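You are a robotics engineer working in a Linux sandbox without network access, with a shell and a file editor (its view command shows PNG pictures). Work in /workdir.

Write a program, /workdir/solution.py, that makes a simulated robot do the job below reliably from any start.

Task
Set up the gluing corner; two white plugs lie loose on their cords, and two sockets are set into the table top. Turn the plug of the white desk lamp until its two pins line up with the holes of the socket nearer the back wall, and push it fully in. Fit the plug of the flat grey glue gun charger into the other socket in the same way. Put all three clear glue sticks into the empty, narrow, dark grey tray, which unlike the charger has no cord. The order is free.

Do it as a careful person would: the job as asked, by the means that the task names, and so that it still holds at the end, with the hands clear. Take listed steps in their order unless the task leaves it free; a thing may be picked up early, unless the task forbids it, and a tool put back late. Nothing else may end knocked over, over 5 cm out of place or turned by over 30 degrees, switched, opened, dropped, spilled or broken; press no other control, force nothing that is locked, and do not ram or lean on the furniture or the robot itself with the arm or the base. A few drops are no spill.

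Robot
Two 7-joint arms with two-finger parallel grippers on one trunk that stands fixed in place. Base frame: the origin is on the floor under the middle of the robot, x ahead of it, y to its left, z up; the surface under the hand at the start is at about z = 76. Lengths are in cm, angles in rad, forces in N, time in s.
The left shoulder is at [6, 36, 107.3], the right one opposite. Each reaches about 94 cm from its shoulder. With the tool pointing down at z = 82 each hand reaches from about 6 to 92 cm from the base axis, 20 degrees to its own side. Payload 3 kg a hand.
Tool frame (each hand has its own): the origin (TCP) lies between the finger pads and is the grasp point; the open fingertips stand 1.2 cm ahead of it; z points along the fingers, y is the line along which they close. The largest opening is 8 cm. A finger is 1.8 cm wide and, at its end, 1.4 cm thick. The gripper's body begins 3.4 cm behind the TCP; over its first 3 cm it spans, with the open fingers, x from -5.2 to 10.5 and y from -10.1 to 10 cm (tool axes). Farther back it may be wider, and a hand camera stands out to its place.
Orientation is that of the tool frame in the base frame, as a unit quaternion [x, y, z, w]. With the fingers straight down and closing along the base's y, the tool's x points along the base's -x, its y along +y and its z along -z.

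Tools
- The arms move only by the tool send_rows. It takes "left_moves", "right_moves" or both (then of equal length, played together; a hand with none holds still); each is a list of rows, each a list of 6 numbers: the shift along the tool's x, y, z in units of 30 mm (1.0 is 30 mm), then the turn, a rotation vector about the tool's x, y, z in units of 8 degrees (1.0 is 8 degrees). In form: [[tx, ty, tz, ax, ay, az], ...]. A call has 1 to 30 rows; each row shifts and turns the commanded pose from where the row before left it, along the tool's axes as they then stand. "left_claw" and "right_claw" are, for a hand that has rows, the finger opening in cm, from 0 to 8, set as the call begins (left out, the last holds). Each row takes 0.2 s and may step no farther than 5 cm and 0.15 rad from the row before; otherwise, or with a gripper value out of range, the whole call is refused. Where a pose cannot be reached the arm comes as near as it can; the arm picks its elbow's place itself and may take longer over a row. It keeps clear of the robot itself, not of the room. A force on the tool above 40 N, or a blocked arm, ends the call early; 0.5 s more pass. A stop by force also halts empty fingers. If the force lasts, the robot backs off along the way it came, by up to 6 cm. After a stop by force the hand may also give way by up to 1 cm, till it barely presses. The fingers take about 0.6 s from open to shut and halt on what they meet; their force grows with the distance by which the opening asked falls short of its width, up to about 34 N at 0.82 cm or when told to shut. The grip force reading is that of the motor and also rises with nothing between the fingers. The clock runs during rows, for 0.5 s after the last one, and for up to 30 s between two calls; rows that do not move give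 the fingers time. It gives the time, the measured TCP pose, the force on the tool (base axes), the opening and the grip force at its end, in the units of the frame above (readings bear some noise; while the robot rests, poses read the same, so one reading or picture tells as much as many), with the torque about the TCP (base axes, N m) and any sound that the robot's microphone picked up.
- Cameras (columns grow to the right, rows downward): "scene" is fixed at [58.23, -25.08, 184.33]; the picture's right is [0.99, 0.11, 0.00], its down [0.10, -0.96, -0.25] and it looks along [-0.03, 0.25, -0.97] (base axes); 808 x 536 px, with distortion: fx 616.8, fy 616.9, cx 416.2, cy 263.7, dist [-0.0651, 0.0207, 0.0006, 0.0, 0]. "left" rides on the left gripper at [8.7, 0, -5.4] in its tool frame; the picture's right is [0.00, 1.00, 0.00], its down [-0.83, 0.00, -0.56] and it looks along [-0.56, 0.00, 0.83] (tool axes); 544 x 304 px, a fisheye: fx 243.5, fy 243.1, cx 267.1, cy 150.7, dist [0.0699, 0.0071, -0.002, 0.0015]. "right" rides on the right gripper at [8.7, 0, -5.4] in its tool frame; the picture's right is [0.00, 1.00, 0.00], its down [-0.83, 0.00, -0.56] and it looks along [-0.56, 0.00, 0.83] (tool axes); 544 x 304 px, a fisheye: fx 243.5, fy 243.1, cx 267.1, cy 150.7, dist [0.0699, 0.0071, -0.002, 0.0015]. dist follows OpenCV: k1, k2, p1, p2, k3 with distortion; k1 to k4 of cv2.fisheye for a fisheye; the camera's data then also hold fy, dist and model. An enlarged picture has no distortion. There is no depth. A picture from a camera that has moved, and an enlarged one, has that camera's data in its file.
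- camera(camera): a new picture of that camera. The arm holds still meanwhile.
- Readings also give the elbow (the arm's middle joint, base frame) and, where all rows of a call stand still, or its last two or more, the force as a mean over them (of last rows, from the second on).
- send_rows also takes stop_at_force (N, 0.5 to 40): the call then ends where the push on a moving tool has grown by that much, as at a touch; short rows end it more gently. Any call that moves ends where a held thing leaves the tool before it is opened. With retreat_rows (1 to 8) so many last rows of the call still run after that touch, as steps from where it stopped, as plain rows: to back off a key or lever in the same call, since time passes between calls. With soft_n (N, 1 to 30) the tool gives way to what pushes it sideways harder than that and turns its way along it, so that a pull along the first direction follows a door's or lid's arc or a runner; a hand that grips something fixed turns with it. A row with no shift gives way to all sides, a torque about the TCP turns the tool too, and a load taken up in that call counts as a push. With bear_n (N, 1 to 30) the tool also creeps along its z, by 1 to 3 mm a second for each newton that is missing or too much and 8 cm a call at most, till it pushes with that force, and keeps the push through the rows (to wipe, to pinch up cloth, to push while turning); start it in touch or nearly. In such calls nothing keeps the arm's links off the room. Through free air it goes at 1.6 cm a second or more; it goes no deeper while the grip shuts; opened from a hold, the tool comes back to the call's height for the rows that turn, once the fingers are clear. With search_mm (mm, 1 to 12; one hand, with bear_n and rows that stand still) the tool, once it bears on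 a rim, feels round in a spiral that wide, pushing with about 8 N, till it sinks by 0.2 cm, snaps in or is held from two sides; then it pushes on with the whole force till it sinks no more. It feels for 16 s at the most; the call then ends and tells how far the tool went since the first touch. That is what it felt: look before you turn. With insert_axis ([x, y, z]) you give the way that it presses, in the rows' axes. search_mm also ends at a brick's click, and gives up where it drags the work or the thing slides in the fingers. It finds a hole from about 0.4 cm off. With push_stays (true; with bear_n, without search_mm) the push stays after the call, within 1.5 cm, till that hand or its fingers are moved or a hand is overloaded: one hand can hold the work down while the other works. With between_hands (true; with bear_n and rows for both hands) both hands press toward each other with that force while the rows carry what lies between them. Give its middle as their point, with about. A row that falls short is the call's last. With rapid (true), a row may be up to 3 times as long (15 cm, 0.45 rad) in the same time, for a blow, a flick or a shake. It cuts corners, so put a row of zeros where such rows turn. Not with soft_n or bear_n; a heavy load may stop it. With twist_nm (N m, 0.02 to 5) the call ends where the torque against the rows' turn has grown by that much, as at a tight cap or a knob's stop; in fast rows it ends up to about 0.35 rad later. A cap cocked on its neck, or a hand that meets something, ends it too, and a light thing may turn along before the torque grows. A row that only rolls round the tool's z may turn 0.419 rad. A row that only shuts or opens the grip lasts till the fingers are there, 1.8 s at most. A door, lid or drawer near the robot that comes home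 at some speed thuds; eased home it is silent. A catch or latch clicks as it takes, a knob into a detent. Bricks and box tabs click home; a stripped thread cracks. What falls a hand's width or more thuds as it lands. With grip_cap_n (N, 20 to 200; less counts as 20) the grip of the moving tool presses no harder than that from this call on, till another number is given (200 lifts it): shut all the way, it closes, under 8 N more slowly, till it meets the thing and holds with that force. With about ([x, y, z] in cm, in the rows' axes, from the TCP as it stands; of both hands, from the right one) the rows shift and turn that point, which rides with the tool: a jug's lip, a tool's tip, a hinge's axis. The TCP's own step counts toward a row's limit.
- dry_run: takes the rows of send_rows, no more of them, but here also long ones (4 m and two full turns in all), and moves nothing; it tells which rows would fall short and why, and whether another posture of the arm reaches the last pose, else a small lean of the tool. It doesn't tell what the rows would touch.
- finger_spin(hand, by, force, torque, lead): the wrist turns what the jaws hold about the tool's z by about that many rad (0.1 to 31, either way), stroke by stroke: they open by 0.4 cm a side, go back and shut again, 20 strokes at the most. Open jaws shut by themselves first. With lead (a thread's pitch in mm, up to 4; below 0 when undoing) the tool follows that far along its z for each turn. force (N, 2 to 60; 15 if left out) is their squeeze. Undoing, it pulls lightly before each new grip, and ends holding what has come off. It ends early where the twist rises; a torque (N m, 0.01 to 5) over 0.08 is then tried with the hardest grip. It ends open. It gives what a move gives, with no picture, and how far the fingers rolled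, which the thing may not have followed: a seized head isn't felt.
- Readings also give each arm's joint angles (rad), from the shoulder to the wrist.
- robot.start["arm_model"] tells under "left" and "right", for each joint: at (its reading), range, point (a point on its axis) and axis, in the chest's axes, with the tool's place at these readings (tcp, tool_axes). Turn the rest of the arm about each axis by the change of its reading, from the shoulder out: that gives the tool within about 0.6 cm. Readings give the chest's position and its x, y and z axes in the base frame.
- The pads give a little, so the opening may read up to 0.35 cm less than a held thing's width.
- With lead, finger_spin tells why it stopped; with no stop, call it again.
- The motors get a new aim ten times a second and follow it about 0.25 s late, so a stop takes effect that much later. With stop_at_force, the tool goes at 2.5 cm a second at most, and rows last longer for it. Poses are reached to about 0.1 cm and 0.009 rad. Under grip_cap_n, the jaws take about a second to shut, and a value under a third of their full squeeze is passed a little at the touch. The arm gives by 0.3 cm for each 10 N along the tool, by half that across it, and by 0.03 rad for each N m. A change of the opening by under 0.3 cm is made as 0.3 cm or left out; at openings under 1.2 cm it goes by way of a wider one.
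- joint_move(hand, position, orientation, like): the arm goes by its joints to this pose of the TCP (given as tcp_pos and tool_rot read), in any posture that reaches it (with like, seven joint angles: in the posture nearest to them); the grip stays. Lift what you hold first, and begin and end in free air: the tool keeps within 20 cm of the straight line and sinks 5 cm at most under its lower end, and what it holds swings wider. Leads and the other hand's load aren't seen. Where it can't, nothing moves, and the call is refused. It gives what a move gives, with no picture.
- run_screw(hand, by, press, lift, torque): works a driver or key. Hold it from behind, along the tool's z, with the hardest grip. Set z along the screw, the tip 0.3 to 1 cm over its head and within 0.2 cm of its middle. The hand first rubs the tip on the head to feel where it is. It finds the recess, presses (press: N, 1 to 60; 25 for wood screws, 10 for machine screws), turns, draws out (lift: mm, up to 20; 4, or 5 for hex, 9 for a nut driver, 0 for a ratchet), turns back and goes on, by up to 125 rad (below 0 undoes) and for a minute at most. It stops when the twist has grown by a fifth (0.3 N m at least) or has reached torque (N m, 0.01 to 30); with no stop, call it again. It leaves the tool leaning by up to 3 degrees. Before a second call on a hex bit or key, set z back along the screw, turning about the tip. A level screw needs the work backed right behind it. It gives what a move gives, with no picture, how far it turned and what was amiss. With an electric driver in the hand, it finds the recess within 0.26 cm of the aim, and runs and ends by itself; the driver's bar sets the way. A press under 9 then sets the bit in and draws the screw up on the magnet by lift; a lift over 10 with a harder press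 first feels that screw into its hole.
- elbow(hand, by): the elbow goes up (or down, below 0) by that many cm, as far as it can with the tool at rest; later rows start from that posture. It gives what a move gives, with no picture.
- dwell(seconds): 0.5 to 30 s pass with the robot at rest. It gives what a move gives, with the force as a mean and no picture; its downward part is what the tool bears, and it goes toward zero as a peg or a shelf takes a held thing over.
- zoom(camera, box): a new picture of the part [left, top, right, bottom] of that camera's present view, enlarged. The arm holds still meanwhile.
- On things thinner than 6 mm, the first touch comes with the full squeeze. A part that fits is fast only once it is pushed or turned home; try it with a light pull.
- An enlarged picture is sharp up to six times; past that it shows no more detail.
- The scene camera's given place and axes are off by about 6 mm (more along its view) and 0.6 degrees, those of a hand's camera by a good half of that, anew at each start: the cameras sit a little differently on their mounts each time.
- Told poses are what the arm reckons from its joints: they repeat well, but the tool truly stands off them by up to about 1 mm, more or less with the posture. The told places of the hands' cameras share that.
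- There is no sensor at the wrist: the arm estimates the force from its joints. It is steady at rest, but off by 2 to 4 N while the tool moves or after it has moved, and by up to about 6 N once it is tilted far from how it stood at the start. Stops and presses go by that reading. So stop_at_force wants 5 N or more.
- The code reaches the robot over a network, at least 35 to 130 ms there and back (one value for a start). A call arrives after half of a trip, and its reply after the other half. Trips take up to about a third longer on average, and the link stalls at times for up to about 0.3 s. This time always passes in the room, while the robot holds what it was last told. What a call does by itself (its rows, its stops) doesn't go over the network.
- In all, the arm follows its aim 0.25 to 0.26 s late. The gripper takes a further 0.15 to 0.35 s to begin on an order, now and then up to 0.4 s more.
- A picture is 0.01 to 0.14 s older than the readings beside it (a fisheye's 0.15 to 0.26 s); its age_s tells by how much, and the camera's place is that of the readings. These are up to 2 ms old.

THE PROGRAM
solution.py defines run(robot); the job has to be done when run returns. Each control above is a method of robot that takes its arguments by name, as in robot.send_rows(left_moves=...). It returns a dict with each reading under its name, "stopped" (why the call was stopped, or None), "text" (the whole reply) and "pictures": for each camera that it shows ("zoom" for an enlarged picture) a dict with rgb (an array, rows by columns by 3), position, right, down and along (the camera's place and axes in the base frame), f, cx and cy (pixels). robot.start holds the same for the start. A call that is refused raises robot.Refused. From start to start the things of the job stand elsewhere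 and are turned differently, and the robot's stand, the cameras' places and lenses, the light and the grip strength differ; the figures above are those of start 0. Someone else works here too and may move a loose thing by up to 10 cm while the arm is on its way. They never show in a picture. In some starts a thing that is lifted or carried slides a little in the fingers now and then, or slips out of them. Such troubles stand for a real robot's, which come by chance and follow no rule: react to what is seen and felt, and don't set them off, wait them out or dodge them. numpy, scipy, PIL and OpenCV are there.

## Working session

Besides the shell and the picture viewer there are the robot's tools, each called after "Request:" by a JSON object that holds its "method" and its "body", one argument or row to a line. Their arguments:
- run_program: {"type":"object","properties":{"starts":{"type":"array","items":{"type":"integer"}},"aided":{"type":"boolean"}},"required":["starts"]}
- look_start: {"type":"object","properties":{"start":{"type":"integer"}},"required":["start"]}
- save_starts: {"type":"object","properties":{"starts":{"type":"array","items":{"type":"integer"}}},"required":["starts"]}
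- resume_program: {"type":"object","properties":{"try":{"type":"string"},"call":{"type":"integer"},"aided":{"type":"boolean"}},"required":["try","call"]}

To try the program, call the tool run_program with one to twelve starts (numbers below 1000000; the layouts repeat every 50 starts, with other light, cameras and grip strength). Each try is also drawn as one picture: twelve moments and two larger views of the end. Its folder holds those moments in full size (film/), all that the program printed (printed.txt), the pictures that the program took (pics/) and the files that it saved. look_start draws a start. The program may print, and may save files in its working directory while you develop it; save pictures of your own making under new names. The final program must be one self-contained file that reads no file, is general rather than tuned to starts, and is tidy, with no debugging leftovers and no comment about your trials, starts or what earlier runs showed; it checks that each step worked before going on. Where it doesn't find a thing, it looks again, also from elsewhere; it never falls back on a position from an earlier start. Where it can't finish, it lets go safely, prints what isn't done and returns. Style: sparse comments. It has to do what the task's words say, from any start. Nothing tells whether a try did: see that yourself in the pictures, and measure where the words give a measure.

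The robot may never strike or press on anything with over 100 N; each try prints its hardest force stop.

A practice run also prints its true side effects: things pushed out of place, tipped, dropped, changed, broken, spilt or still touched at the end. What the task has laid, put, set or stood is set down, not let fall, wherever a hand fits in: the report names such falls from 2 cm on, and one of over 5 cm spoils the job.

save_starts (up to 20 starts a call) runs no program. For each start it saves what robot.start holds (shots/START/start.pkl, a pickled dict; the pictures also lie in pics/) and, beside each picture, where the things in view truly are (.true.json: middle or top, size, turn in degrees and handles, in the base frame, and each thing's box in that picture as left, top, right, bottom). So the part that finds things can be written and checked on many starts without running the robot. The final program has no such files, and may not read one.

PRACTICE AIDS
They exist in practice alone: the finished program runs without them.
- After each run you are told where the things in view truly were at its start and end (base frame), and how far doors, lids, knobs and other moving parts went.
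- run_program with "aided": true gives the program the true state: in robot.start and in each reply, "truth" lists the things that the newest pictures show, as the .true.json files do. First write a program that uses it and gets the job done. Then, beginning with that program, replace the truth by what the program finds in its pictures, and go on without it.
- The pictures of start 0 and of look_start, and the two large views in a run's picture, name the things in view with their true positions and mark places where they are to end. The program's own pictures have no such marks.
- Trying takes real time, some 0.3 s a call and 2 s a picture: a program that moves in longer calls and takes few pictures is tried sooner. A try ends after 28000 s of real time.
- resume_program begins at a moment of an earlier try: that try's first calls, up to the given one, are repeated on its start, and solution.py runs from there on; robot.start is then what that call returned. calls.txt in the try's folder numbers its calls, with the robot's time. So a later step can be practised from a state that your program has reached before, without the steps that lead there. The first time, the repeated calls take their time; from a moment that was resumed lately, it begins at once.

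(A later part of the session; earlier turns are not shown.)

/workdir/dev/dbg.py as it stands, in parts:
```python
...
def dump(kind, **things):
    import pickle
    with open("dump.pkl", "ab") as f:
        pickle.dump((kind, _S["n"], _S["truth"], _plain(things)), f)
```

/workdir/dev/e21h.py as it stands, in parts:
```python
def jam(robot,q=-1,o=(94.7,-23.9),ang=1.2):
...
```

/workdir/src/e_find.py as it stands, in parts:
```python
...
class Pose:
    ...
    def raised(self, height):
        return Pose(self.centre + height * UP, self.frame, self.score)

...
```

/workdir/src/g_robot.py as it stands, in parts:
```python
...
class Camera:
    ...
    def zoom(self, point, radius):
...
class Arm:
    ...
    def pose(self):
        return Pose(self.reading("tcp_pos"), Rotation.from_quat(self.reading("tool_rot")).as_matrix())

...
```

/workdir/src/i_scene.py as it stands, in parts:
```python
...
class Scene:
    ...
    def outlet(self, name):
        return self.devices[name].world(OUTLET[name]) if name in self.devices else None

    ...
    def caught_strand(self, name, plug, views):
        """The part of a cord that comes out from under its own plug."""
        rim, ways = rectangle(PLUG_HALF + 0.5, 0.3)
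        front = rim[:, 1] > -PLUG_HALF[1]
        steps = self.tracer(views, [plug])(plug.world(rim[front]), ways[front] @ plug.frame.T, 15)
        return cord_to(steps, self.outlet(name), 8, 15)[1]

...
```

```bash
cd /workdir && cat src/h_plan.py; cat dev/e21h.py dev/e21.py
```

```text
# ---------------------------------------------------------------- planning

BLOCKED = 50.0
HOVER = 7.0
TRANSIT_Z = TABLE_Z + 17
DIRECT = np.array([np.nan, np.nan, 0, 0, 0])


class Block:
    """An upright box, its upright edges rounded, that the arms keep clear of."""

    def __init__(self, pose, low, high, rounding=0.0):
        self.pose = Pose(pose.world(np.add(low, high) / 2), pose.frame)
        self.half, self.rounding = np.subtract(high, low) / 2, rounding

    def distance(self, points):
        x, y, z = np.moveaxis(np.abs(self.pose.local(points)) - self.half, -1, 0)
        x, y = x + self.rounding, y + self.rounding
        flat = np.hypot(np.maximum(x, 0), np.maximum(y, 0)) + np.minimum(np.maximum(x, y), 0) - self.rounding
        return np.hypot(np.maximum(flat, 0), np.maximum(z, 0)) + np.minimum(np.maximum(flat, z), 0)


def clearance(blocks, centres, radii):
    """The least gap between each set of spheres and the table or a block."""
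    gaps = centres[..., 2] - TABLE_Z
    for block in blocks:
        gaps = np.minimum(gaps, block.distance(centres))
    return gaps - radii


def hand_cost(blocks, centres, frames, gap, load=None):
    """Grows as the hand comes near something, and is huge where it would touch."""
    balls, radii, body = hand_spheres(gap)
    if load is not None:
        balls = np.concatenate([np.broadcast_to(balls, (len(load), *balls.shape)), load[..., :3]], 1)
        radii = np.concatenate([radii, load[0, :, 3]])
    gaps = clearance(blocks, balls @ inv(frames) + centres[:, None], radii)
    return crowding(gaps[:, :body].min(1), 1.5) + crowding(gaps[:, body:].min(1), 0.4)


def crowding(gap, wanted):
    return 2 * np.maximum(1 - gap / wanted, 0) ** 2 + (gap < 0) * (BLOCKED - 20 * gap)


def play(chain, joints, paths, blocks, gap, load=None):
    """Runs paths through the arm model; returns their costs and the postures they end in."""
    effort, risk, miss = np.zeros((3, len(paths)))
    for leg, (a, b) in enumerate(zip(paths.swapaxes(0, 1)[:-1], paths.swapaxes(0, 1)[1:])):
        for point in np.linspace(a, b, step_count(a, b, 4.0, 0.22) + 1)[1:]:
            frames, before = waypoint_frame(point), joints
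            joints, error = chain.track(joints, point[:, :3], frames)
            effort += np.abs(joints - before) @ [1, 1, 1, 1, 0.6, 0.6, 0.4]
            miss = np.maximum(miss, error)
            if leg:
                cost = hand_cost(blocks, point[:, :3], frames, gap, load if leg < paths.shape[1] - 2 else None)
                risk = np.maximum(risk, cost + crowding(clearance(blocks, *chain.links(joints)).min(1), 2.5))
    limit = np.minimum(joints - chain.low, chain.high - joints).min(1)
    return 0.1 * effort + risk + 6 * np.maximum(0.25 - limit, 0) + (miss > 0.4) * (BLOCKED + miss), joints


def both_ways(turn):
    turn = wrap(turn)
    return turn, turn - 2 * np.pi * np.where(turn < 0, -1, 1)


def wrist_change(chain, starts, ends):
    """Roughly how far the last joint turns between two waypoints."""
    swing = bearing(ends[..., :3] - chain.shoulder) - bearing(starts[..., :3] - chain.shoulder)
    return wrap(swing) - (ends[..., 5] - starts[..., 5])


def routes(chain, joints, starts, goals, heights, blocks, gap, load=None, vias=DIRECT):
    """The best way from each start to its goal: up, across and down. Returns costs, postures, paths.

    An empty hand may turn either way round; a loaded one turns as its goal says. A via holds a place to pass,
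    how far the turn there is ahead of half the whole turn, and extra heights at the start and there."""
    options, extra = [], []
    turns = goals[:, 5] - starts[:, 5]
    turns = both_ways(turns) if load is None else [turns]
    for turn, (rank, height), inward in itertools.product(turns, enumerate(heights), (0, 1)):
        end = goals.copy()
        end[:, 5] = starts[:, 5] + turn
        up, over = starts.copy(), end.copy()
        up[:, 2] = np.maximum(starts[:, 2], height + vias[..., 3])
        over[:, 2] = np.maximum(end[:, 2], height)
        via = (up + over) / 2
        if inward:
            out = via[:, :2] - chain.shoulder[:2]
            reach = np.clip(norm(out) - 6, 45, 62 if load is None else 90)
            via[:, :2] = chain.shoulder[:2] + unit(out) * reach[:, None]
            via[:, 5] = over[:, 5] if load is None else via[:, 5]
        via[:, :2] = np.where(np.isnan(vias[..., :2]), via[:, :2], vias[..., :2])
        via[:, 2] = np.maximum(via[:, 2], height + vias[..., 4])
        via[:, 5] += vias[..., 2]
        options.append(np.stack([starts, up, via, over, end], 1))
        extra.append(np.full(len(starts), 0.3 * rank + 0.3 * inward))
    paths, costs = np.concatenate(options), np.concatenate(extra)
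    owner = np.tile(np.arange(len(starts)), len(options))
    ends = joints[owner]
    likely = chain.overturn(ends[:, 6] + wrist_change(chain, paths[:, 0], paths[:, -1])) < 1.0
    costs[~likely] = np.inf
    if likely.any():
        played, ends[likely] = play(chain, ends[likely], paths[likely], blocks, gap,
                                    None if load is None else load[owner[likely]])
        costs[likely] += played
    best = costs.reshape(len(options), -1).argmin(0) * len(starts) + np.arange(len(starts))
    return costs[best], ends[best], paths[best]


class Goal(Pose):
    """A place for a thing and the turn that leads there.

    A plug's goal belongs to an ending and, if the plug is pivoted there, has the way the tool's x must face."""

    def __init__(self, pose, cost, turn, ending=None, facing=(0, 0, 0), via=DIRECT):
        super().__init__(pose.centre, pose.frame)
        self.cost, self.turn, self.ending, self.facing = cost, turn, ending, np.array(facing, float)
        self.via = ending.via if ending else via


def goals_at(thing, pose, cost=0.0):
    turns = both_ways(pose.yaw - thing.yaw)
    return [Goal(pose, cost + 0.1 * turn ** 2, turn) for turn in turns]


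def gathered(things, *names):
    return [np.array([getattr(thing, name) for thing in things], float) for name in names]


class Handling:
    """How a kind of thing is held: grasps in its own frame, finger openings, covering spheres, carrying heights."""

    def __init__(self, grasps, opening, release, spheres, lifts):
        self.grasps, self.opening, self.release = grasps, opening, release
        self.spheres, self.lifts = np.array(spheres, float), lifts

    def load(self, centres, frames):
        """The covering spheres in the tool frames of these grasps."""
        balls = (self.spheres[:, :3] - centres[:, None]) @ frames
        return np.concatenate([balls, np.broadcast_to(self.spheres[:, 3:], (*balls.shape[:2], 1))], -1)


def tip_depth(pitch):
    """How far the fingertips reach below the TCP when the tool leans."""
    return 1.2 * np.cos(pitch) + 0.9 * abs(np.sin(pitch))


def pinches(axes, pitches, offsets, offset_cost, height):
    """Grasps along level axes of a thing, the TCP's height given by lean and offset; their score is a cost."""
    return [Pose(heading(axis) * offset + UP * height(pitch, offset), tool_frame(axis + flip, pitch),
                 1.5 * pitch ** 2 + offset_cost * abs(offset) ** 3)
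            for axis in np.radians(axes) for flip in (0, np.pi) for pitch in np.radians(pitches) for offset in offsets]


FAR_LEANS = (0, 20, 32, 42, 52)
PLUG_SPHERES = [(0, 0, 0, 2.3), (0, 0, -2.2, 0.9), (0, -2.8, 0.15, 0.5)]
END_PINCHES = [Pose(0.15 * UP - 1.8 * grasp.frame[:, 2], grasp.frame, 12.0)
               for grasp in pinches([0], np.r_[-85:-20:10, 25:90:10], [0], 0.0, lambda *_: 0.0)]
PLUG = Handling(pinches([90], (-30, -20, -10, 0, 10, 18, 25, 32, 39, 45, 51), (-1.5, -1.1, -0.6, 0, 0.6, 1.1, 1.5),
                        1.5, lambda pitch, offset: 0.7 - 0.25 * abs(offset)) + END_PINCHES,
                5.8, 4.8, PLUG_SPHERES, (82.5, 85.5))
PLUG_CORNERS = Handling(pinches([32, 45, 57, 90, 123, 135, 148], FAR_LEANS, (-1.0, 0, 1.0), 1.0, lambda *_: 0.4)
                        + [grasp for grasp in pinches([-15, 0, 15, 75, 90, 105], FAR_LEANS[2:], (-2.6, -2.1, 2.1, 2.6),
                                                      0.3, lambda *_: 0.5) if dot(grasp.centre, grasp.frame[:, 2]) < 0]
                        + [Pose(-back * grasp.frame[:, 2], grasp.frame, 1 + back ** 2) for back in (0.6, 1.4, 2.1)
                           for grasp in pinches([72, 90, 108], (62, 72, 82, 92, 102), [0], 0.0, lambda *_: 0.0)],
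                        6.6, 6.6, PLUG_SPHERES, (80.5, 83.5))
PLUG_FALLEN = Handling([Pose(np.zeros(3), rot([0, side * roll, 0])).carrying(grasp) for side in (-1, 1)
                        for roll, offsets in ((0.4, [0]), (0.6, [0]), (0.75, [0]), (0.9, [0]), (1.57, [-1.3, 1.3]))
                        for grasp in pinches([75, 90, 105], (-20, *FAR_LEANS), offsets, 1.0, lambda *_: 0.5)]
                       + [Pose(grasp.centre, grasp.frame) for grasp in END_PINCHES],
                       5.8, 5.2, PLUG_SPHERES[:1], (81.5, 84.5))
CORD = Handling(pinches([-30, 0, 30], FAR_LEANS, [0], 0.0, lambda *_: 0.0), 3.6, 3.0, [(0, 0, 0, 0.3)], (78.5, 80.0))
STICK = Handling(pinches([0], (-15, 0, 15, 30, 42), (-3.5, -2, 0, 2, 3.5), 0.06,
                         lambda pitch, offset: tip_depth(pitch) - 0.22),
                 2.6, 1.2, [(x, 0, 0, 0.4) for x in (-4.7, -2.3, 2.3, 4.7)], (81.3, 85.0, 92.0))
STICK_NARROW, STICK_ASKEW = (Handling(STICK.grasps, opening, STICK.release, STICK.spheres, STICK.lifts)
                             for opening in (1.5, 5.0))
SWEEP = Handling(pinches([0], (0, 15, 30), [0], 0.0, lambda pitch, _: tip_depth(pitch) + 0.2),
                 0.0, 0.0, CORD.spheres, [TABLE_Z])
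LEANS, MOST_LEAN = np.radians(np.arange(-24, 49, 3.0)), np.radians(53)


def stretch_cost(spare):
    cost = 2 * np.maximum(1 - spare / 4, 0) ** 2 + 6 * np.maximum(1 - spare / 0.9, 0) ** 2
    return np.where(spare > -0.2, cost, np.inf)


def standing_cost(arm, blocks, centres, frames, gap):
    costs = stretch_cost(arm.chain.spare_reach(centres, frames))
    costs[frames[:, 2, 2] > -np.cos(MOST_LEAN)] = np.inf
    near = costs < BLOCKED
    if near.any():
        costs[near] += hand_cost(blocks, centres[near], frames[near], gap)
    return costs


def lean_costs(arm, blocks, points, facing):
    """The tool's frames for all leans, facing one way, and the cost of each at each of some close points."""
    frames = tool_frame(np.full(len(LEANS), bearing(facing)), LEANS)
    room = hand_cost(blocks, np.tile(points.mean(0), (len(LEANS), 1)), frames, PLUG.release)
    return frames, 1.5 * LEANS ** 2 + room + stretch_cost(arm.chain.spare_reach(points[:, None], frames))


def placings(arm, blocks, handling, grasps, starts, goals):
    """For each grasp, held at its start, and each goal: the cost of being there and the tool's waypoint."""
    centres, frames, costs, turns, facings = gathered(goals, "centre", "frame", "cost", "turn", "facing")
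    grasp_centres, grasp_frames = gathered(grasps, "centre", "frame")
    centres, frames = centres + turned(frames, grasp_centres[:, None]), frames @ grasp_frames[:, None]
    places = waypoint(centres, frames)
    places[..., 5] = starts[:, 5:] + turns + wrap(places[..., 5] - starts[:, 5:] - turns)
    wrist = arm.joints[6] + wrist_change(arm.chain, arm.point, starts)
    middle = (arm.chain.low[6] + arm.chain.high[6]) / 2
    wrist = (middle + wrap(wrist - middle))[:, None] + wrist_change(arm.chain, starts[:, None], places)
    facing = dot(frames[..., 0], facings) >= 0.5 * norm(facings)
    costs = np.where(facing & (arm.chain.overturn(wrist) < 0.7), costs, np.inf)
    for k, goal in enumerate(goals):
        if goal.facing.any():
            costs[:, k] += lean_costs(arm, blocks, goal.ending.seat.world(grasp_centres), goal.facing)[1].min(1)
    open_ = costs < BLOCKED
    costs[open_] += standing_cost(arm, blocks, centres[open_] + 0.4 * UP, frames[open_], handling.release)
    return costs, places


def pairings(arm, blocks, handling, thing, goals, skew=0.0, container=()):
    """The grasps that can be taken, with their waypoints, and their costs and waypoints at each goal."""
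    centres, frames, costs = gathered(handling.grasps, "centre", "frame", "score")
    centres, frames = thing.world(centres), yawed(skew) @ thing.frame @ frames
    costs += standing_cost(arm, [*blocks, *container], centres, frames, handling.opening)
    costs += 0.2 * max(-arm.side * thing.centre[1] - 0.2 * thing.centre[0], 0)
    open_ = np.flatnonzero(costs < BLOCKED)
    if not len(open_):
        return [], np.zeros((0, 6)), np.zeros((0, len(goals))), None
    grasps, picks = [handling.grasps[k] for k in open_], waypoint(centres[open_], frames[open_])
    there, places = placings(arm, blocks, handling, grasps, picks, goals)
    return grasps, picks, costs[open_, None] + there, places


Plan = collections.namedtuple("Plan", "cost arm handling grasp skew goal")


def plan_move(arms, blocks, handling, thing, goals, skews=(0.0,), limit=BLOCKED, container=()):
    """The best plan for moving a thing, or None.

    Fingers that close at a skew turn the thing square. The container's blocks count only at the grasp."""
    best = Plan(limit, None, None, None, None, None)
    for skew, arm in itertools.product(skews, arms):
        grasps, picks, costs, places = pairings(arm, blocks, handling, thing, goals, skew, container)
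        costs = costs + 20 * skew ** 2 + (skew != 0)
        order = np.argsort(costs, axis=None)
        for first in range(0, min(240, len(order)), 40):
            g, k = np.unravel_index(order[first:first + 40], costs.shape)
            hopeful = costs[g, k] + 0.5 < best.cost
            if not hopeful.any():
                break
            g, k = g[hopeful], k[hopeful]
            used, which = np.unique(g, return_inverse=True)
            coming, joints, _ = plan_travel(arm, blocks, picks[used], handling.opening)
            total = costs[g, k] + coming[which]
            open_ = total < best.cost
            if not open_.any():
                continue
            g, k = g[open_], k[open_]
            load = handling.load(*gathered([grasps[i] for i in g], "centre", "frame"))
            total = total[open_] + routes(arm.chain, joints[which[open_]], picks[g], places[g, k], handling.lifts,
                                          blocks, handling.release, load, gathered(goals, "via")[0][k])[0]
            i = total.argmin()
            if total[i] < best.cost:
                best = Plan(total[i], arm, handling, grasps[g[i]], skew, goals[k[i]])
    return best if best.arm else None


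def plan_carry(arm, blocks, handling, grasp, goals):
    """The best goal for a thing that is held, and the path of the tool there."""
    (costs,), (ends,) = placings(arm, blocks, handling, [grasp], arm.point[None], goals)
    k = np.argsort(costs)[:32]
    k = k[costs[k] < BLOCKED]
    if not len(k):
        return None, None
    load = np.repeat(handling.load(grasp.centre[None], grasp.frame[None]), len(k), 0)
    ways, _, paths = routes(arm.chain, np.tile(arm.joints, (len(k), 1)), np.tile(arm.point, (len(k), 1)),
                            ends[k], handling.lifts, blocks, handling.release, load, gathered(goals, "via")[0][k])
    best = (costs[k] + ways).argmin()
    if costs[k[best]] + ways[best] > 20: dump("carry", joints=arm.joints, name=arm.name, tool=arm.pose, path=paths[best], load=load[0], blocks=[(b.pose, b.half, b.rounding) for b in blocks])  # dbg
    note("carry cost", costs[k[best]], ways[best], "turn", np.degrees(paths[best, -1, 5] - paths[best, 0, 5]))  # dbg
    return (goals[k[best]], paths[best]) if costs[k[best]] + ways[best] < BLOCKED else (None, None)


def raise_elbow(arm, blocks, target):
    """Raises the elbow if the arm then gets to a nearby pose about as freely."""
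    path = [arm.point, arm.point, near_turn(waypoint(target.centre, target.frame), arm.point)]
    postures = np.array([arm.joints, arm.chain.elbow_raised(arm.joints)])
    (kept, raised), _ = play(arm.chain, postures, np.array([path, path]), blocks, arm.gap)
    note("elbow", postures, kept, raised)  # dbg
    if raised < kept + 0.7:
        arm.rig.call("elbow", hand=arm.name, by=20)


def plan_press(arm, blocks, top):
    """The tool's pose with its shut fingertips on a plug's top, and the place of their lowest edge in its frame."""
    azimuths, leans, insets = (part.ravel() for part in np.meshgrid(
        np.arange(24) * np.pi / 12, np.radians(np.arange(-18, 49, 6)), (0, 0.5, 1.0, 1.4)))
    frames, tips = tool_frame(azimuths, leans), np.stack([-0.8 * np.sign(leans), 0 * leans, 0 * leans + 1.2], -1)
    centres = top + insets[:, None] * unit((arm.chain.shoulder - top) * [1, 1, 0]) - turned(frames, tips)
    costs = leans ** 2 + 4 * insets + standing_cost(arm, blocks, centres - 0.5 * UP, frames, 0.0)
    k = np.argsort(costs)[:60]
    costs = costs[k] + plan_travel(arm, blocks, waypoint(centres[k], frames[k]), 0.0)[0]
    best = k[costs.argmin()]
    return (Pose(centres[best], frames[best]), tips[best]) if costs.min() < BLOCKED else (None, None)


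def plan_travel(arm, blocks, targets, gap):
    """Costs, end postures and paths of the empty hand going to each of these waypoints."""
    near = norm((targets[:, :3] - arm.pose.centre)[:, :2]).min() < 6
    heights = (TABLE_Z + 9, TRANSIT_Z) if near else (TRANSIT_Z, TRANSIT_Z + 9)
    return routes(arm.chain, np.tile(arm.joints, (len(targets), 1)), np.tile(arm.point, (len(targets), 1)),
                  targets, heights, blocks, gap)


def jam(robot,q=-1,o=(94.7,-23.9),ang=1.2):
    def ft(J):
        c=J.rig.overhead; g=table_candidates([c.picture()])[0]; J.scene=Scene(Pose([*o,PLATE_Z],yawed(np.radians(ang))))
        g=fit_socket(c.zoom(g.centre,8),g,1.2); c.shift=c.wide.axes@(J.scene.table.centre-g.centre)
    Job.find_table=ft
    J=setup(robot); S=J.scene
    Scene.read_sticks=lambda *a,**k:None
    J.stowed=0; views=J.survey()
    s=S.sockets["lamp"]; seat=Pose(s.world(SEATED),s.frame@yawed(q*np.pi/2),1.0); S.plugs["lamp"]=seat
    return J,S,seat,views,J.rig.arms[0]
def jam(robot,q=-1,o=(94.7,-23.9),ang=1.2):
    def ft(J):
        c=J.rig.overhead; g=table_candidates([c.picture()])[0]; J.scene=Scene(Pose([*o,PLATE_Z],yawed(np.radians(ang))))
        g=fit_socket(c.zoom(g.centre,8),g,1.2); c.shift=c.wide.axes@(J.scene.table.centre-g.centre)
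    Job.find_table=ft
    J=setup(robot); S=J.scene
    Scene.read_sticks=lambda *a,**k:None
    J.stowed=0; views=J.survey()
    s=S.sockets["lamp"]; seat=Pose(s.world(SEATED),s.frame@yawed(q*np.pi/2),1.0); S.plugs["lamp"]=seat
    return J,S,seat,views,J.rig.arms[0]
def run(robot):
    J,S,seat,views,a=jam(robot)
    J.inspect(seat.raised(0.6))
    try: J.free_cord("lamp",seat,views)
    except Setback as e: print(e)
    a.camera.zoom(seat.centre,5)
```

```bash
cd /workdir && grep -n "caught_strand" -A45 src/i_scene.py | head -120; cat src/f_cord.py | head -90
```

```text
220:    def caught_strand(self, name, plug, views):
221-        """The part of a cord that comes out from under its own plug."""
222-        rim, ways = rectangle(PLUG_HALF + 0.5, 0.3)
223-        front = rim[:, 1] > -PLUG_HALF[1]
224-        steps = self.tracer(views, [plug])(plug.world(rim[front]), ways[front] @ plug.frame.T, 15)
225-        return cord_to(steps, self.outlet(name), 8, 15)[1]
226-
227-    def cord_path(self, name, steps, view):
228-        outlet, length = self.outlet(name), CORD_LENGTH[name]
229-        if outlet is None:
230-            return -10.0, np.zeros((0, 3))
231-        return cord_to(steps, view.at_height(outlet, CORD_Z), length - 1.5, length)
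232-
233-    def read_plugs(self, views):
234-        """Finds the plugs and tells them apart by following their cords."""
235-        found = self.plugs_in(views)
236-        trace = self.tracer(views, found)
237-        if "charger" in self.devices:
238-            ways = [self.devices["charger"].carrying(Pose([0, 0, 0], yawed(turn))) for turn in (0, np.pi)]
239-            front, back = (trace(*lead("charger", way, views[0]), 4)[-1][2].max() for way in ways)
240-            self.devices["charger"] = ways[int(back > front + 1.5)]
241-        options = {name: [(-21.0, None, None)] for name in PLUGS}
242-        for plug in found:
243-            steps = trace(plug.world(SLEEVE_END), -plug.frame[:, 1], 25)
244-            for name in PLUGS:
245-                score, path = self.cord_path(name, steps, views[0])
246-                score = max(score, -15) + 35 * (min(plug.score, 0.9) - 0.82) - 5 * max(self.drag(name, plug) - 5, 0)
247-                if plug is self.homes.get(name):
248-                    score = 100.0
249-                elif name in self.plugs:
250-                    strayed = norm((plug.centre - self.plugs[name].centre)[:2])
251-                    score += (20 if self.told_apart else 5) * max(1 - strayed / 10, 0) / (1 + self.doubt(plug))
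252-                options[name].append((score, plug, path))
253-        note("plugs", [(self.table.local(p.centre)[:2].round().tolist(), round(p.score, 2), round(a[0], 1), round(b[0], 1), len(a[2]) / 2, len(b[2]) / 2) for p, a, b in zip(found, options["lamp"][1:], options["charger"][1:])])  # dbg
254-        pair = max((pair for pair in itertools.product(*options.values())
255-                    if pair[0][1] is None or pair[0][1] is not pair[1][1]), key=lambda pair: pair[0][0] + pair[1][0])
256-        self.plugs, self.cords = {}, {}
257-        for (_, plug, path), name in sorted(zip(pair, PLUGS), key=lambda choice: -choice[0][0]):
258-            if plug and self.cords:
259-                steps = self.tracer(views, found, *self.cords.values())(plug.world(SLEEVE_END), -plug.frame[:, 1], 25)
260-                _, path = self.cord_path(name, steps, views[0])
261-            if plug:
262-                self.plugs[name], self.cords[name] = plug, path
263-
264-    def cord(self, name):
265-        """The model of a plug's cord; where its device is unknown, the cord is taken to run straight."""
# ---------------------------------------------------------------- cords

CORD_LENGTH = {"lamp": 21.5, "charger": 19.5}
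CORD_STEP, CORD_Z = 0.5, TABLE_Z + 1
CORD_TURNS = 32
OUTLET = {"lamp": np.array([0.5, 8.0, 0.6]), "charger": np.array([5.9, 0, -0.4])}
FRICTION = {"plug": 0.01, "lamp": 0.6, "charger": 0.03}
FOLD, OPEN_FOLD = np.array([[[0, -5, 0], [0, -1, 0]], [[0.6, -4.2, 0], [1.8, -3, 0]]])


def cord_maps(top):
    """For each direction, how much each place looks like a white cord running that way."""
    reach = int(0.9 / top.step)
    y, x = np.mgrid[-reach:reach + 1, -reach:reach + 1] * top.step
    maps = []
    for angle in np.arange(CORD_TURNS // 2) * 2 * np.pi / CORD_TURNS:
        along, across = x * np.cos(angle) + y * np.sin(angle), y * np.cos(angle) - x * np.sin(angle)
        bands = [np.exp(-0.5 * ((across - at) / width) ** 2 - 0.5 * (along / 0.25) ** 2)
                 for at, width in ((0, 0.12), (-0.42, 0.08), (0.42, 0.08))]
        middle, left, right = (cv2.filter2D(top.grey, -1, band / band.sum()) for band in bands)
        maps.append(np.minimum(middle - left, middle - right))
    white = np.clip((0.13 + np.median(top.blue) - top.blurred(0.15, top.blue)) / 0.06, 0, 1)
    maps = np.maximum(maps, 0)
    return white * np.tanh(maps / 0.08) * (maps / (maps.max(0) + 0.005)) ** 2


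def trace_cord(top, maps, covered, starts, ways, length):
    """The likeliest paths of a cord from one of these points on, step by step; covered places count as neutral."""
    px, turn = top.pixels(np.atleast_2d(starts)), bearing(np.atleast_2d(ways)) - top.angle
    gain, steps = np.zeros(len(px)), []
    bends = np.array([-0.9, -0.6, -0.4, -0.2, 0, 0.2, 0.4, 0.6, 0.9, np.pi])
    cost = np.minimum(1.2 * bends ** 2 + 0.2 * np.abs(bends), 3.0)
    size = np.array(top.grey.shape[::-1])
    for _ in range(int(length / CORD_STEP)):
        parent = np.repeat(np.arange(len(px)), len(bends))
        turn = (turn[:, None] + bends).ravel()
        px = px[parent] + heading(turn)[:, :2] * CORD_STEP / top.step
        column, row = np.clip(np.rint(px).astype(int), 0, size - 1).T
        k = np.rint(turn / (2 * np.pi) * CORD_TURNS).astype(int) % CORD_TURNS
        look = maps[k % len(maps), row, column]
        look = np.where(covered[row, column], np.maximum(look, 0.35), look)
        gain = (gain[:, None] - cost).ravel() + 2 * (np.minimum(look, 0.6) - 0.6)
        order = np.argsort(-gain)
        cell = (np.rint(px[order] * top.step / 0.25) @ [1, 1000] * CORD_TURNS + k[order]).astype(int)
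        keep = order[np.sort(np.unique(cell, return_index=True)[1])[:6000]]
        px, turn, gain = px[keep], turn[keep], gain[keep]
        steps.append((top.world(px), turn + top.angle, gain, parent[keep]))
    return steps


def cord_to(steps, end, least, most):
    """The traced path of about this length that best ends at a point, if that is known, with its score."""
    options = []
    for n, (points, _, gain, _) in enumerate(steps):
        length = (n + 1) * CORD_STEP
        value = gain - 0.6 * max(least - length, 0) - 3 * max(length - most, 0)
        if end is not None:
            value -= 4 * np.maximum(norm((points - end)[:, :2]) - 0.8, 0)
        options.append((value.max(), n, value.argmax()))
    score, n, k = max(options)
    path = []
    for points, _, _, parent in steps[n::-1]:
        path.append(points[k])
        k = parent[k]
    return score, np.array(path[::-1])


class Cord:
    """A plug, its cord and its device as a level chain whose joints spring back to their present bends.

    A state is the plug's place and the bearings of the links. Length that is not seen lies folded under the plug."""

    LINKS, HELD = 11, 30.0

    def __init__(self, name, plug, path, device, friction):
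        points = np.concatenate([[plug.world(SLEEVE_END)], path[:-1], [device.world(OUTLET[name])]])[:, :2]
        flat = Pose(plug.centre, yawed(plug.yaw))
        if len(path) and len(path) * CORD_STEP < CORD_LENGTH[name] - 5:
            points = np.insert(points, 1, flat.world(FOLD)[:, :2], 0)
        spans = norm(points - plug.centre[:2])
        free = points[np.flatnonzero(spans < 2.6).max(initial=0):]
        self.wound = np.unwrap(np.r_[0, bearing(free - plug.centre[:2]) - bearing(-plug.frame[:, 1])])[-1]
        self.folded = spans.min() < 2
        if self.folded and name == "lamp":
            self.wound = wrap(self.wound)
            points = np.concatenate([points[:1], flat.world(OPEN_FOLD * [np.sign(self.wound), 1, 1])[:, :2], free[1:]])
        along = np.r_[0, np.cumsum(norm(np.diff(points, axis=0)))]
        points = np.stack([np.interp(np.linspace(0, along[-1], self.LINKS + 1), along, x) for x in points.T], 1)
        links = np.diff(np.concatenate([[plug.centre[:2]], points, [device.centre[:2]]]), axis=0)
        self.lengths, self.rest = norm(links), np.r_[plug.centre[:2], np.unwrap(bearing(links))][None]
```

```bash
cd /workdir && cat dev/exp.py dev/dbg.py | head -90; cat src/b_kin.py | sed -n 1,97p; ls runs | tail -5; ls runs/086*; cat runs/086*/printed.txt | tail -20
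```

```text
# exp.py SCRIPT [RUN SURVEY_INDEX]: experiment build; embeds the arm model, cameras and a recorded scene
import sys,glob,pickle,base64; sys.path.insert(0,'/workdir/dev')
from data import *
st=truth(0)['start']
keep={'arm_model':st['arm_model'],'chest position':st['chest position']}
scene=None
if len(sys.argv)>2:
    run=glob.glob('/workdir/runs/*'+sys.argv[2])[-1]; R=[]
    with open(run+'/dump.pkl','rb') as f:
        try:
            while True: R.append(pickle.load(f))
        except EOFError: pass
    scene=[r for r in R if r[0]=='survey'][int(sys.argv[3])][3][1]; keep['view']=scene['views'][1][0][1]; scene=scene['scene']
s=src()+open('/workdir/dev/dbg.py').read()+'''
import pickle,base64
_KEEP,_SCENE=pickle.loads(base64.b64decode(%r))
def _make(x):
    t,v=x
    if t=='pose': return Pose(*v)
    if t=='view': return None
    if t=='scene':
        o=Scene(_make(v['table'])); vars(o).update({k:_make(w) for k,w in v.items()}); return o
    if t=='dict': return {k:_make(w) for k,w in v.items()}
    if t=='list': return [_make(w) for w in v]
    return v
def tr(J,name,cam="right"):
    J.rig.call("camera",camera=cam)
    t=[t for t in _S["truth"] if t["name"].endswith(name) and "centre" in t]
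    return t[0] if t else None
def show(J,tag,name="lamp plug",cam="right"):
    t=tr(J,name,cam); a=J.rig.arms[0]
    note(tag,"gap %%.2f"%%a.gap,"F",a.force,"tcp",a.pose.centre,"yaw %%.0f"%%np.degrees(a.point[5]),t and (t["centre"],t["yaw"],t["tilt"],norm(np.array(t["centre"][:2])-[6,-36]))); return t
class _R:
    def __init__(s,robot):
        s.robot=robot; s.start={**robot.start,**robot.dwell(seconds=0.5),**_KEEP}
        s.start['pictures']={c:robot.camera(camera=c)['pictures'][c] for c in('scene','left','right')}
    def __getattr__(s,k): return getattr(s.robot,k)
def setup(robot):
    J=Job(_R(robot))
    if _SCENE:
        J.scene=_make(_SCENE)
        for n,h in J.scene.homes.items(): J.scene.plugs[n]=h
        J.scene.told_apart=bool(J.scene.homes); c=J.rig.overhead; v=_KEEP['view']; c.shift=c.wide.axes@(v['position']-c.wide.position); c.turn=-rotvec(v['axes']@c.wide.axes.T)
    else: J.find_table()
    J.stowed=3
    return J
def side(J,u=-38,v=12,z=88):
    a=J.rig.arms[1]; p=J.scene.table.world([u,v,0]); p[2]=z; out=bearing(J.scene.table.world([-3,6,0])-p)
    J.rig.call("joint_move",hand="left",position=p.tolist(),orientation=Rotation.from_matrix(tool_frame(out+np.pi,-0.6)).as_quat().tolist())
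def snap(J,tag="",r=7):
    a=J.rig.arms[0]; J.rig.arms[1].camera.zoom(a.pose.centre-2.5*UP,r); a.nudge(np.zeros(3)); note("snap",tag,J.scene.table.local(a.pose.centre),a.force)
def turn(J,uvz,deg,pace=0.6):
    a=J.rig.arms[0]; p=a.point; q=p.copy(); q[5]+=np.radians(deg)
    if uvz is not None: q[:3]=J.scene.table.world([uvz[0],uvz[1],0]); q[2]=uvz[2]
    return a.follow([p,q],pace=pace)
def cont(robot):
    J=setup(robot); J.find_table=J.measure_sockets=Scene.read_sticks=lambda *a,**k:None; J.scene.sticks=[]; J.scene.mirages=[]
    J.work(); print(J.undone())
''' % base64.b64encode(pickle.dumps((keep,scene)))+open(sys.argv[1]).read()
compile(s,'solution.py','exec'); open('/workdir/solution.py','w').write(s)


import re as _re, time as _time
_S = {"clock": 0, "n": 0, "truth": None, "pic": 0}


def _fmt(x):
    if isinstance(x, np.ndarray): return "[" + " ".join(_fmt(v) for v in x) + "]"
    if isinstance(x, (float, np.floating)): return f"{x:.2f}"
    if isinstance(x, (list, tuple)): return "(" + " ".join(_fmt(v) for v in x) + ")"
    return str(x)


def note(*a):
    with open("log.txt", "a") as f:
        f.write(f"[{_S['n']} {_S['clock']:.0f}s] " + " ".join(_fmt(x) for x in a) + "\n")


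def note_call(name, arguments, reply):
    _S["n"] += 1
    _S["clock"] = reply.get("clock", _S["clock"])
    if reply.get("truth"): _S["truth"] = reply["truth"]
    if reply.get("stopped"): note("   stopped:", reply["stopped"][:110])
    for line in reply["text"].split("\n"):
        if name not in ("zoom", "camera") and not line.startswith(("left_", "right_", "chest", "clock", "right joints", "left joints", "stopped in", "stops so far", "hardest press")):
            note("   text:", line[:200])


def check(name, centre, frame=None):
    things = [t for t in _S["truth"] or [] if t["name"].endswith(name) and "centre" in t and t.get("size")]
# ---------------------------------------------------------------- arm model

class Chain:
    """Kinematics of one arm, for whole batches of postures."""

    def __init__(self, model, chest):
        self.zero = np.array(model["at"])
        self.low, self.high = np.array(model["range"]).T
        self.points = np.array(model["point"]) + chest
        self.axes = unit(model["axis"])
        self.tcp = np.array(model["tcp"]) + chest
        self.frame = Rotation.from_matrix(np.array(model["tool_axes"]).T).as_matrix()
        self.shoulder = self.points[1]
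        cross = np.cross(self.axes[:, None], np.eye(3)).transpose(0, 2, 1)
        self.cross, self.cross2 = cross, cross @ cross

    def forward(self, q):
        R, t = np.tile(np.eye(3), (len(q), 1, 1)), np.zeros((len(q), 3))
        sin, cos = np.sin(q - self.zero), np.cos(q - self.zero)
        points, axes = [], []
        for i in range(7):
            points.append(R @ self.points[i] + t)
            axes.append(R @ self.axes[i])
            R = R @ (np.eye(3) + sin[:, i, None, None] * self.cross[i]
                     + (1 - cos[:, i, None, None]) * self.cross2[i])
            t = points[-1] - R @ self.points[i]
        return R @ self.tcp + t, R @ self.frame, np.stack(points, 1), np.stack(axes, 1)

    def track(self, q, p, R, rounds=3):
        """Least-change joint steps toward a pose, as the arm itself takes them."""
        low, high = self.low + 0.03, self.high - 0.03
        low[3] = 0.47
        for k in range(rounds + 1):
            now_p, now_R, points, axes = self.forward(q)
            slip = np.cross(now_R, R, axis=1).sum(2) / 2
            error = np.concatenate([(p - now_p) / 100, slip], 1)
            if k == rounds:
                return q, np.maximum(norm(p - now_p), 20 * norm(slip))
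            J = inv(np.concatenate([np.cross(axes, now_p[:, None] - points) / 100, axes], 2))
            for _ in range(2):
                solved = np.linalg.solve(J @ inv(J) + 2e-5 * np.eye(6), error[..., None])
                step = (inv(J) @ solved)[..., 0]
                free = ((q > low) | (step > 0)) & ((q < high) | (step < 0))
                if free.all():
                    break
                J = J * free[:, None]
            step *= np.minimum(1, 0.25 / (np.abs(step).max(1, keepdims=True) + 1e-9))
            q = np.clip(q + step, low, high)

    def elbow_raised(self, q):
        for _ in range(40):
            p, R, points, axes = self.forward(q[None])
            idle = np.linalg.svd(np.concatenate([np.cross(axes, p - points), axes], 2)[0].T)[2][-1]
            trials, _ = self.track(q + np.outer([-0.1, 0, 0.1], idle), p, R)
            q = trials[self.forward(trials)[2][:, 3, 2].argmax()]
        return q

    def overturn(self, wrist):
        """How far these angles of the last joint lie beyond its range."""
        return np.maximum(self.low[6] - wrist, wrist - self.high[6])

    def spare_reach(self, p, R):
        """How much farther the arm could stretch with the tool at this pose."""
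        z = R[..., 2]
        d = self.shoulder - p + 20.7 * z
        along = dot(d, z)
        return 71.95 - np.hypot(along, norm(d - along[..., None] * z) - 8.8)

    def links(self, q):
        """Spheres (centres, radii) that cover the arm from the shoulder to the flange."""
        p, R, points, axes = self.forward(q)
        shoulder, upper, elbow, wrist = (points[:, i] for i in (1, 2, 3, 5))
        fore = axes[:, 4] * np.sign(dot(axes[:, 4], wrist - elbow))[:, None]
        side, z = axes[:, 5], R[..., 2]
        balls = [(shoulder + f * (upper - shoulder), 6.5) for f in (0.3, 0.55, 0.8)]
        balls += [(elbow + s * axes[:, 3], 6.2) for s in (-5, 0, 5)]
        balls += [(wrist - s * fore, 5.8) for s in (32, 27, 22)]
        balls += [(wrist - s * fore + 8 * side, r) for s, r in ((19, 3.6), (14, 3.4), (9, 3.8), (4, 4.4))]
        balls += [(wrist + s * side, 5.0) for s in (0, 4, 7.5)]
        balls += [(p - s * z, 4.7) for s in (13, 16.5, 20.7, 24.5)]
        return np.stack([c for c, _ in balls], 1), np.array([r for _, r in balls])


def hand_spheres(gap):
    """Spheres (centres in the tool frame, radii) that cover the hand, its camera and fingers."""
    balls = [(x, y, z, 1.2) for y in (-9, -6.8, -4.5, -2.2, 0, 2.2, 4.5, 6.8, 9)
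             for z, w in ((-4.7, 0.8), (-7.2, 1.0), (-9.5, 1.6)) for x in (-w, w)]
    balls += [(x, y, z, 0.6) for x in (-4.7, -3.2) for y in (-1.4, 0, 1.4) for z in (-5.0, -6.4, -7.8)]
    balls += [(9.1, 0, -6.7, 2.2), (6.3, 0, -8.3, 1.0), (-4.6, 4.6, -12.6, 2.8), (-4.6, -4.6, -12.6, 1.0)]
    body = len(balls)
    for s in (-1, 1):
        balls += [(x, s * (gap / 2 + y), z, 0.4) for x in (-0.5, 0.5) for y in (0.4, 1.0) for z in (0.8, 0)]
        balls += [(0, s * (gap / 2 + y), z, r) for y, z, r in ((1.2, -1.2, 0.95), (1.8, -2.5, 1.05))]
    balls = np.array(balls)
    return balls[:, :3], balls[:, 3], body


082_start710
083_start703
084_start720
085_start720
086_start720
calls.txt
dump.pkl
film
film.png
log.txt
pics
printed.txt
solution.py
the cord cannot be reached
```

```bash
cd /workdir && cat dev/e21h.py > dev/e22.py && cat >> dev/e22.py <<'E'
def run(robot):
    J,S,seat,views,a=jam(robot)
    path=S.caught_strand("lamp",seat,views)
    S.plugs["lamp"]=seat.raised(0.6)
    blocks=S.blocks("charger")
    pickle.dump(dict(path=path,seat=(seat.centre,seat.frame),joints=a.joints,pose=(a.pose.centre,a.pose.frame),gap=a.gap,blocks=[(b.pose.centre,b.pose.frame,b.half,b.rounding) for b in blocks],outlet=S.outlet("lamp")),open("st.pkl","wb"))
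    J.rig.overhead.zoom(seat.centre,13)
E
python3 dev/exp.py dev/e22.py; sed -n '/^class Arm/,/^class Rig/p' src/g_robot.py; cat dev/data.py | head -30
```

```text
class Arm:
    def __init__(self, rig, name):
        self.rig, self.name = rig, name
        self.side = 1 if name == "left" else -1
        self.chain = Chain(rig.state["arm_model"][name], np.array(rig.state["chest position"]))
        self.camera = HandCamera(self)
        self.first = {"position": self.reading("tcp_pos").tolist(), "orientation": self.reading("tool_rot").tolist(),
                      "like": self.joints.tolist()}

    def reading(self, key):
        return np.array(self.rig.state[f"{self.name}_{key}"], float)

    @property
    def pose(self):
        return Pose(self.reading("tcp_pos"), Rotation.from_quat(self.reading("tool_rot")).as_matrix())

    @property
    def point(self):
        return waypoint(self.pose.centre, self.pose.frame)

    @property
    def joints(self):
        return self.reading("joint angles")

    @property
    def gap(self):
        return float(self.reading("finger_gap"))

    @property
    def force(self):
        return self.reading("mean force" if f"{self.name}_mean force" in self.rig.state else "ft_force")

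    def send(self, rows, claw=None, **options):
        options[f"{self.name}_moves"] = np.asarray(rows, float).tolist()
        if claw is not None:
            options[f"{self.name}_claw"] = float(claw)
        return self.rig.call("send_rows", **options)

    def grip(self, claw):
        self.send(np.zeros((1, 6)), claw)

    def follow(self, path, claw=None, pace=1.0, **options):
        """Moves through waypoints, the first of which is the present pose; True if it got to the end."""
        points = [path[0]]
        for a, b in zip(path[:-1], path[1:]):
            if norm(b - a) > 1e-4:
                points += list(np.linspace(a, b, step_count(a, b, 4 * pace, 0.13 * pace) + 1)[1:])
        points = np.array(points + points[-1:] * (len(points) == 1))
        while len(points) > 1:
            frames = waypoint_frame(points[:31])
            rows = np.concatenate([turned(inv(frames[:-1]), np.diff(points[:31, :3], axis=0)) / 3,
                                   np.degrees(rotvec(inv(frames[:-1]) @ frames[1:])) / 8], 1)
            reply = self.send(rows, claw, **options)
            if reply["stopped"]:
                return False
            short = re.search(r"out of reach.*?row (\d+)", reply["text"])
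            points = points[max(int(short[1]), 1) if short else len(rows):].copy()
            if short:
                points[0] = near_turn(self.point, points[0])
                if step_count(points[0], points[min(1, len(points) - 1)], 4.9, 0.145) > 1:
                    return False
        return True

    def go(self, centre, frame=None, claw=None, pace=1.0, **options):
        """A short, straight move."""
        goal = waypoint(np.asarray(centre, float), self.pose.frame if frame is None else frame)
        return self.follow([self.point, near_turn(goal, self.point)], claw, pace, **options)

    def withdraw(self):
        self.go(self.pose.centre + 3 * UP, pace=0.5)
        self.go(self.pose.centre + (HOVER - 3) * UP, claw=8.0, pace=0.3)

    def nudge(self, shift, **options):
        """Shifts the commanded pose, which under load is not the measured one, and rests there."""
        count = int(norm(shift) / 0.3) + 1
        row = np.r_[shift @ self.pose.frame / 3 / count, 0, 0, 0]
        return self.send([row] * count + [np.zeros(6)] * 2, **options)


import sys,glob,json,os; sys.path.insert(0,'/workdir/dev')
from lib import load,frame
from mont import mont
def src(*names):
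    return ''.join(open(f).read() for f in sorted(glob.glob('/workdir/src/*.py')) if not names or os.path.basename(f)[0] in names)
import cv2, numpy as np
def pic(f):
    d=json.load(open(f[:-4]+'.json')); d['rgb']=cv2.imread(f)[...,::-1].copy(); return d
def runpics(run):
    return [(os.path.basename(f)[:-4],pic(f)) for f in sorted(glob.glob(run+'/pics/*.png'))]
def truth(layout):
    d,T=load(layout%50); o,u,v=frame(T)
    g=lambda n:[t for t in T if t['name']==n and 'centre' in t]
    return dict(o=np.r_[o,76],ang=np.arctan2(u[1],u[0]),lamp=g('craft lamp plug')[0],chg=g('glue gun charger plug')[0],charger=(g('glue gun charger') or [None])[0],tray=(g('glue stick tray') or [None])[0],sticks=g('hot glue stick'),start=d)
def u8(x,lo,hi): return np.clip((x-lo)/(hi-lo)*255,0,255).astype(np.uint8)
```

Request:
{"method": "resume_program", "body": {
  "try": "080_start720",
  "call": 154
}}

```text
start 720: the program ran to its end; ended at 323 s after 14 calls; force stops 0; side effects: none; picture: runs/087_start720/film.png
truly, at the start (base frame, cm): glue gun charger plug middle [74.7, -17.0, 78.1], turned 30.0 degrees; socket middle [75.2, -24.3, 75.8], turned -89.0 degrees; craft lamp plug middle [86.9, -20.7, 78.1], turned -155.0 degrees; socket middle [94.7, -23.9, 75.8], turned -89.0 degrees; hot glue stick middle [35.9, 9.2, 76.3], turned -68.0 degrees; glue stick tray top [43.8, -4.8, 76.2], turned -14.0 degrees; hot glue stick middle [40.5, -28.1, 76.3], turned 17.0 degrees; hot glue stick middle [43.8, 8.1, 76.3], turned 93.0 degrees; lamp arm middle [85.0, 22.6, 117.2], turned to -60.0 degrees (shut -60.0, open 60.0); silicone glue mat middle [58.0, 17.9, 76.1], turned -86.0 degrees; glue stick tray middle [43.8, -4.8, 76.9], turned -14.0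 degrees; plain butterfly candle holder middle [87.2, 21.0, 81.4], turned -97.0 degrees; lamp key middle [86.4, 0.9, 78.0], slid to -0.0 (shut 0.0, open 0.2); craft lamp middle [91.2, 1.1, 95.9], turned -89.0 degrees; glue gun charger cord middle [82.1, -20.2, 77.7]; polishing cloth middle [73.7, -60.5, 88.3], its own corners [[60.6, -47.7, 88.3], [60.8, -72.7, 88.3], [86.0, -72.8, 88.3], [85.8, -47.9, 88.4]], 100% lying open
truly, at the end (base frame, cm): glue gun charger plug middle [75.2, -24.3, 77.2], turned 91.0 degrees; socket middle [75.2, -24.3, 75.8], turned -89.0 degrees; craft lamp plug middle [94.8, -23.9, 77.9], turned -89.0 degrees; socket middle [94.7, -23.9, 75.8], turned -89.0 degrees; hot glue stick middle [44.6, -2.4, 76.6], turned -15.0 degrees; glue stick tray top [43.9, -4.4, 76.2], turned -13.0 degrees; hot glue stick middle [43.8, -4.6, 76.6], turned -16.0 degrees; hot glue stick middle [43.5, -5.6, 76.6], turned 164.0 degrees; glue gun switch middle [36.7, 42.4, 89.1], slid to 0.0 (shut 0.0, open 0.7); cordless glue gun middle [36.8, 38.6, 82.4], turned -89.0 degrees; jewelled butterfly candle holder middle [58.4, 52.6, 77.8], turned 155.0 degrees; large rhinestone sheet middle [56.8, 62.3, 76.0], turned -71.0 degrees; tweezers middle [52.9, 70.2, 76.5], turned 8.0 degrees; tweezers leg middle [52.2, 70.6, 76.4], turned to -0.0 degrees (shut 0.0, open 4.0); polishing cloth middle [73.7, -60.5, 88.3], its own corners [[60.6, -47.7, 88.3], [60.8, -72.7, 88.3], [86.0, -72.8, 88.3], [85.8, -47.9, 88.4]], 100% lying open; wax gem picker middle [54.0, 73.7, 76.3], turned -3.0 degrees
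truly, parts that move: lamp arm turns from -60 (shut) to 60 (open) degrees: -60 at the start, -60 to -60 on the way, -60 at the end; lamp key slides from 0 (shut) to 2 (open) mm: -0 at the start, -0 to -0 on the way, -0 at the end; glue gun switch slides from 0 (shut) to 7 (open) mm: 0 at the start, 0 to 0 on the way, 0 at the end; tweezers leg turns from 0 (shut) to 4 (open) degrees: -0 at the start, -0 to -0 on the way, -0 at the end
```

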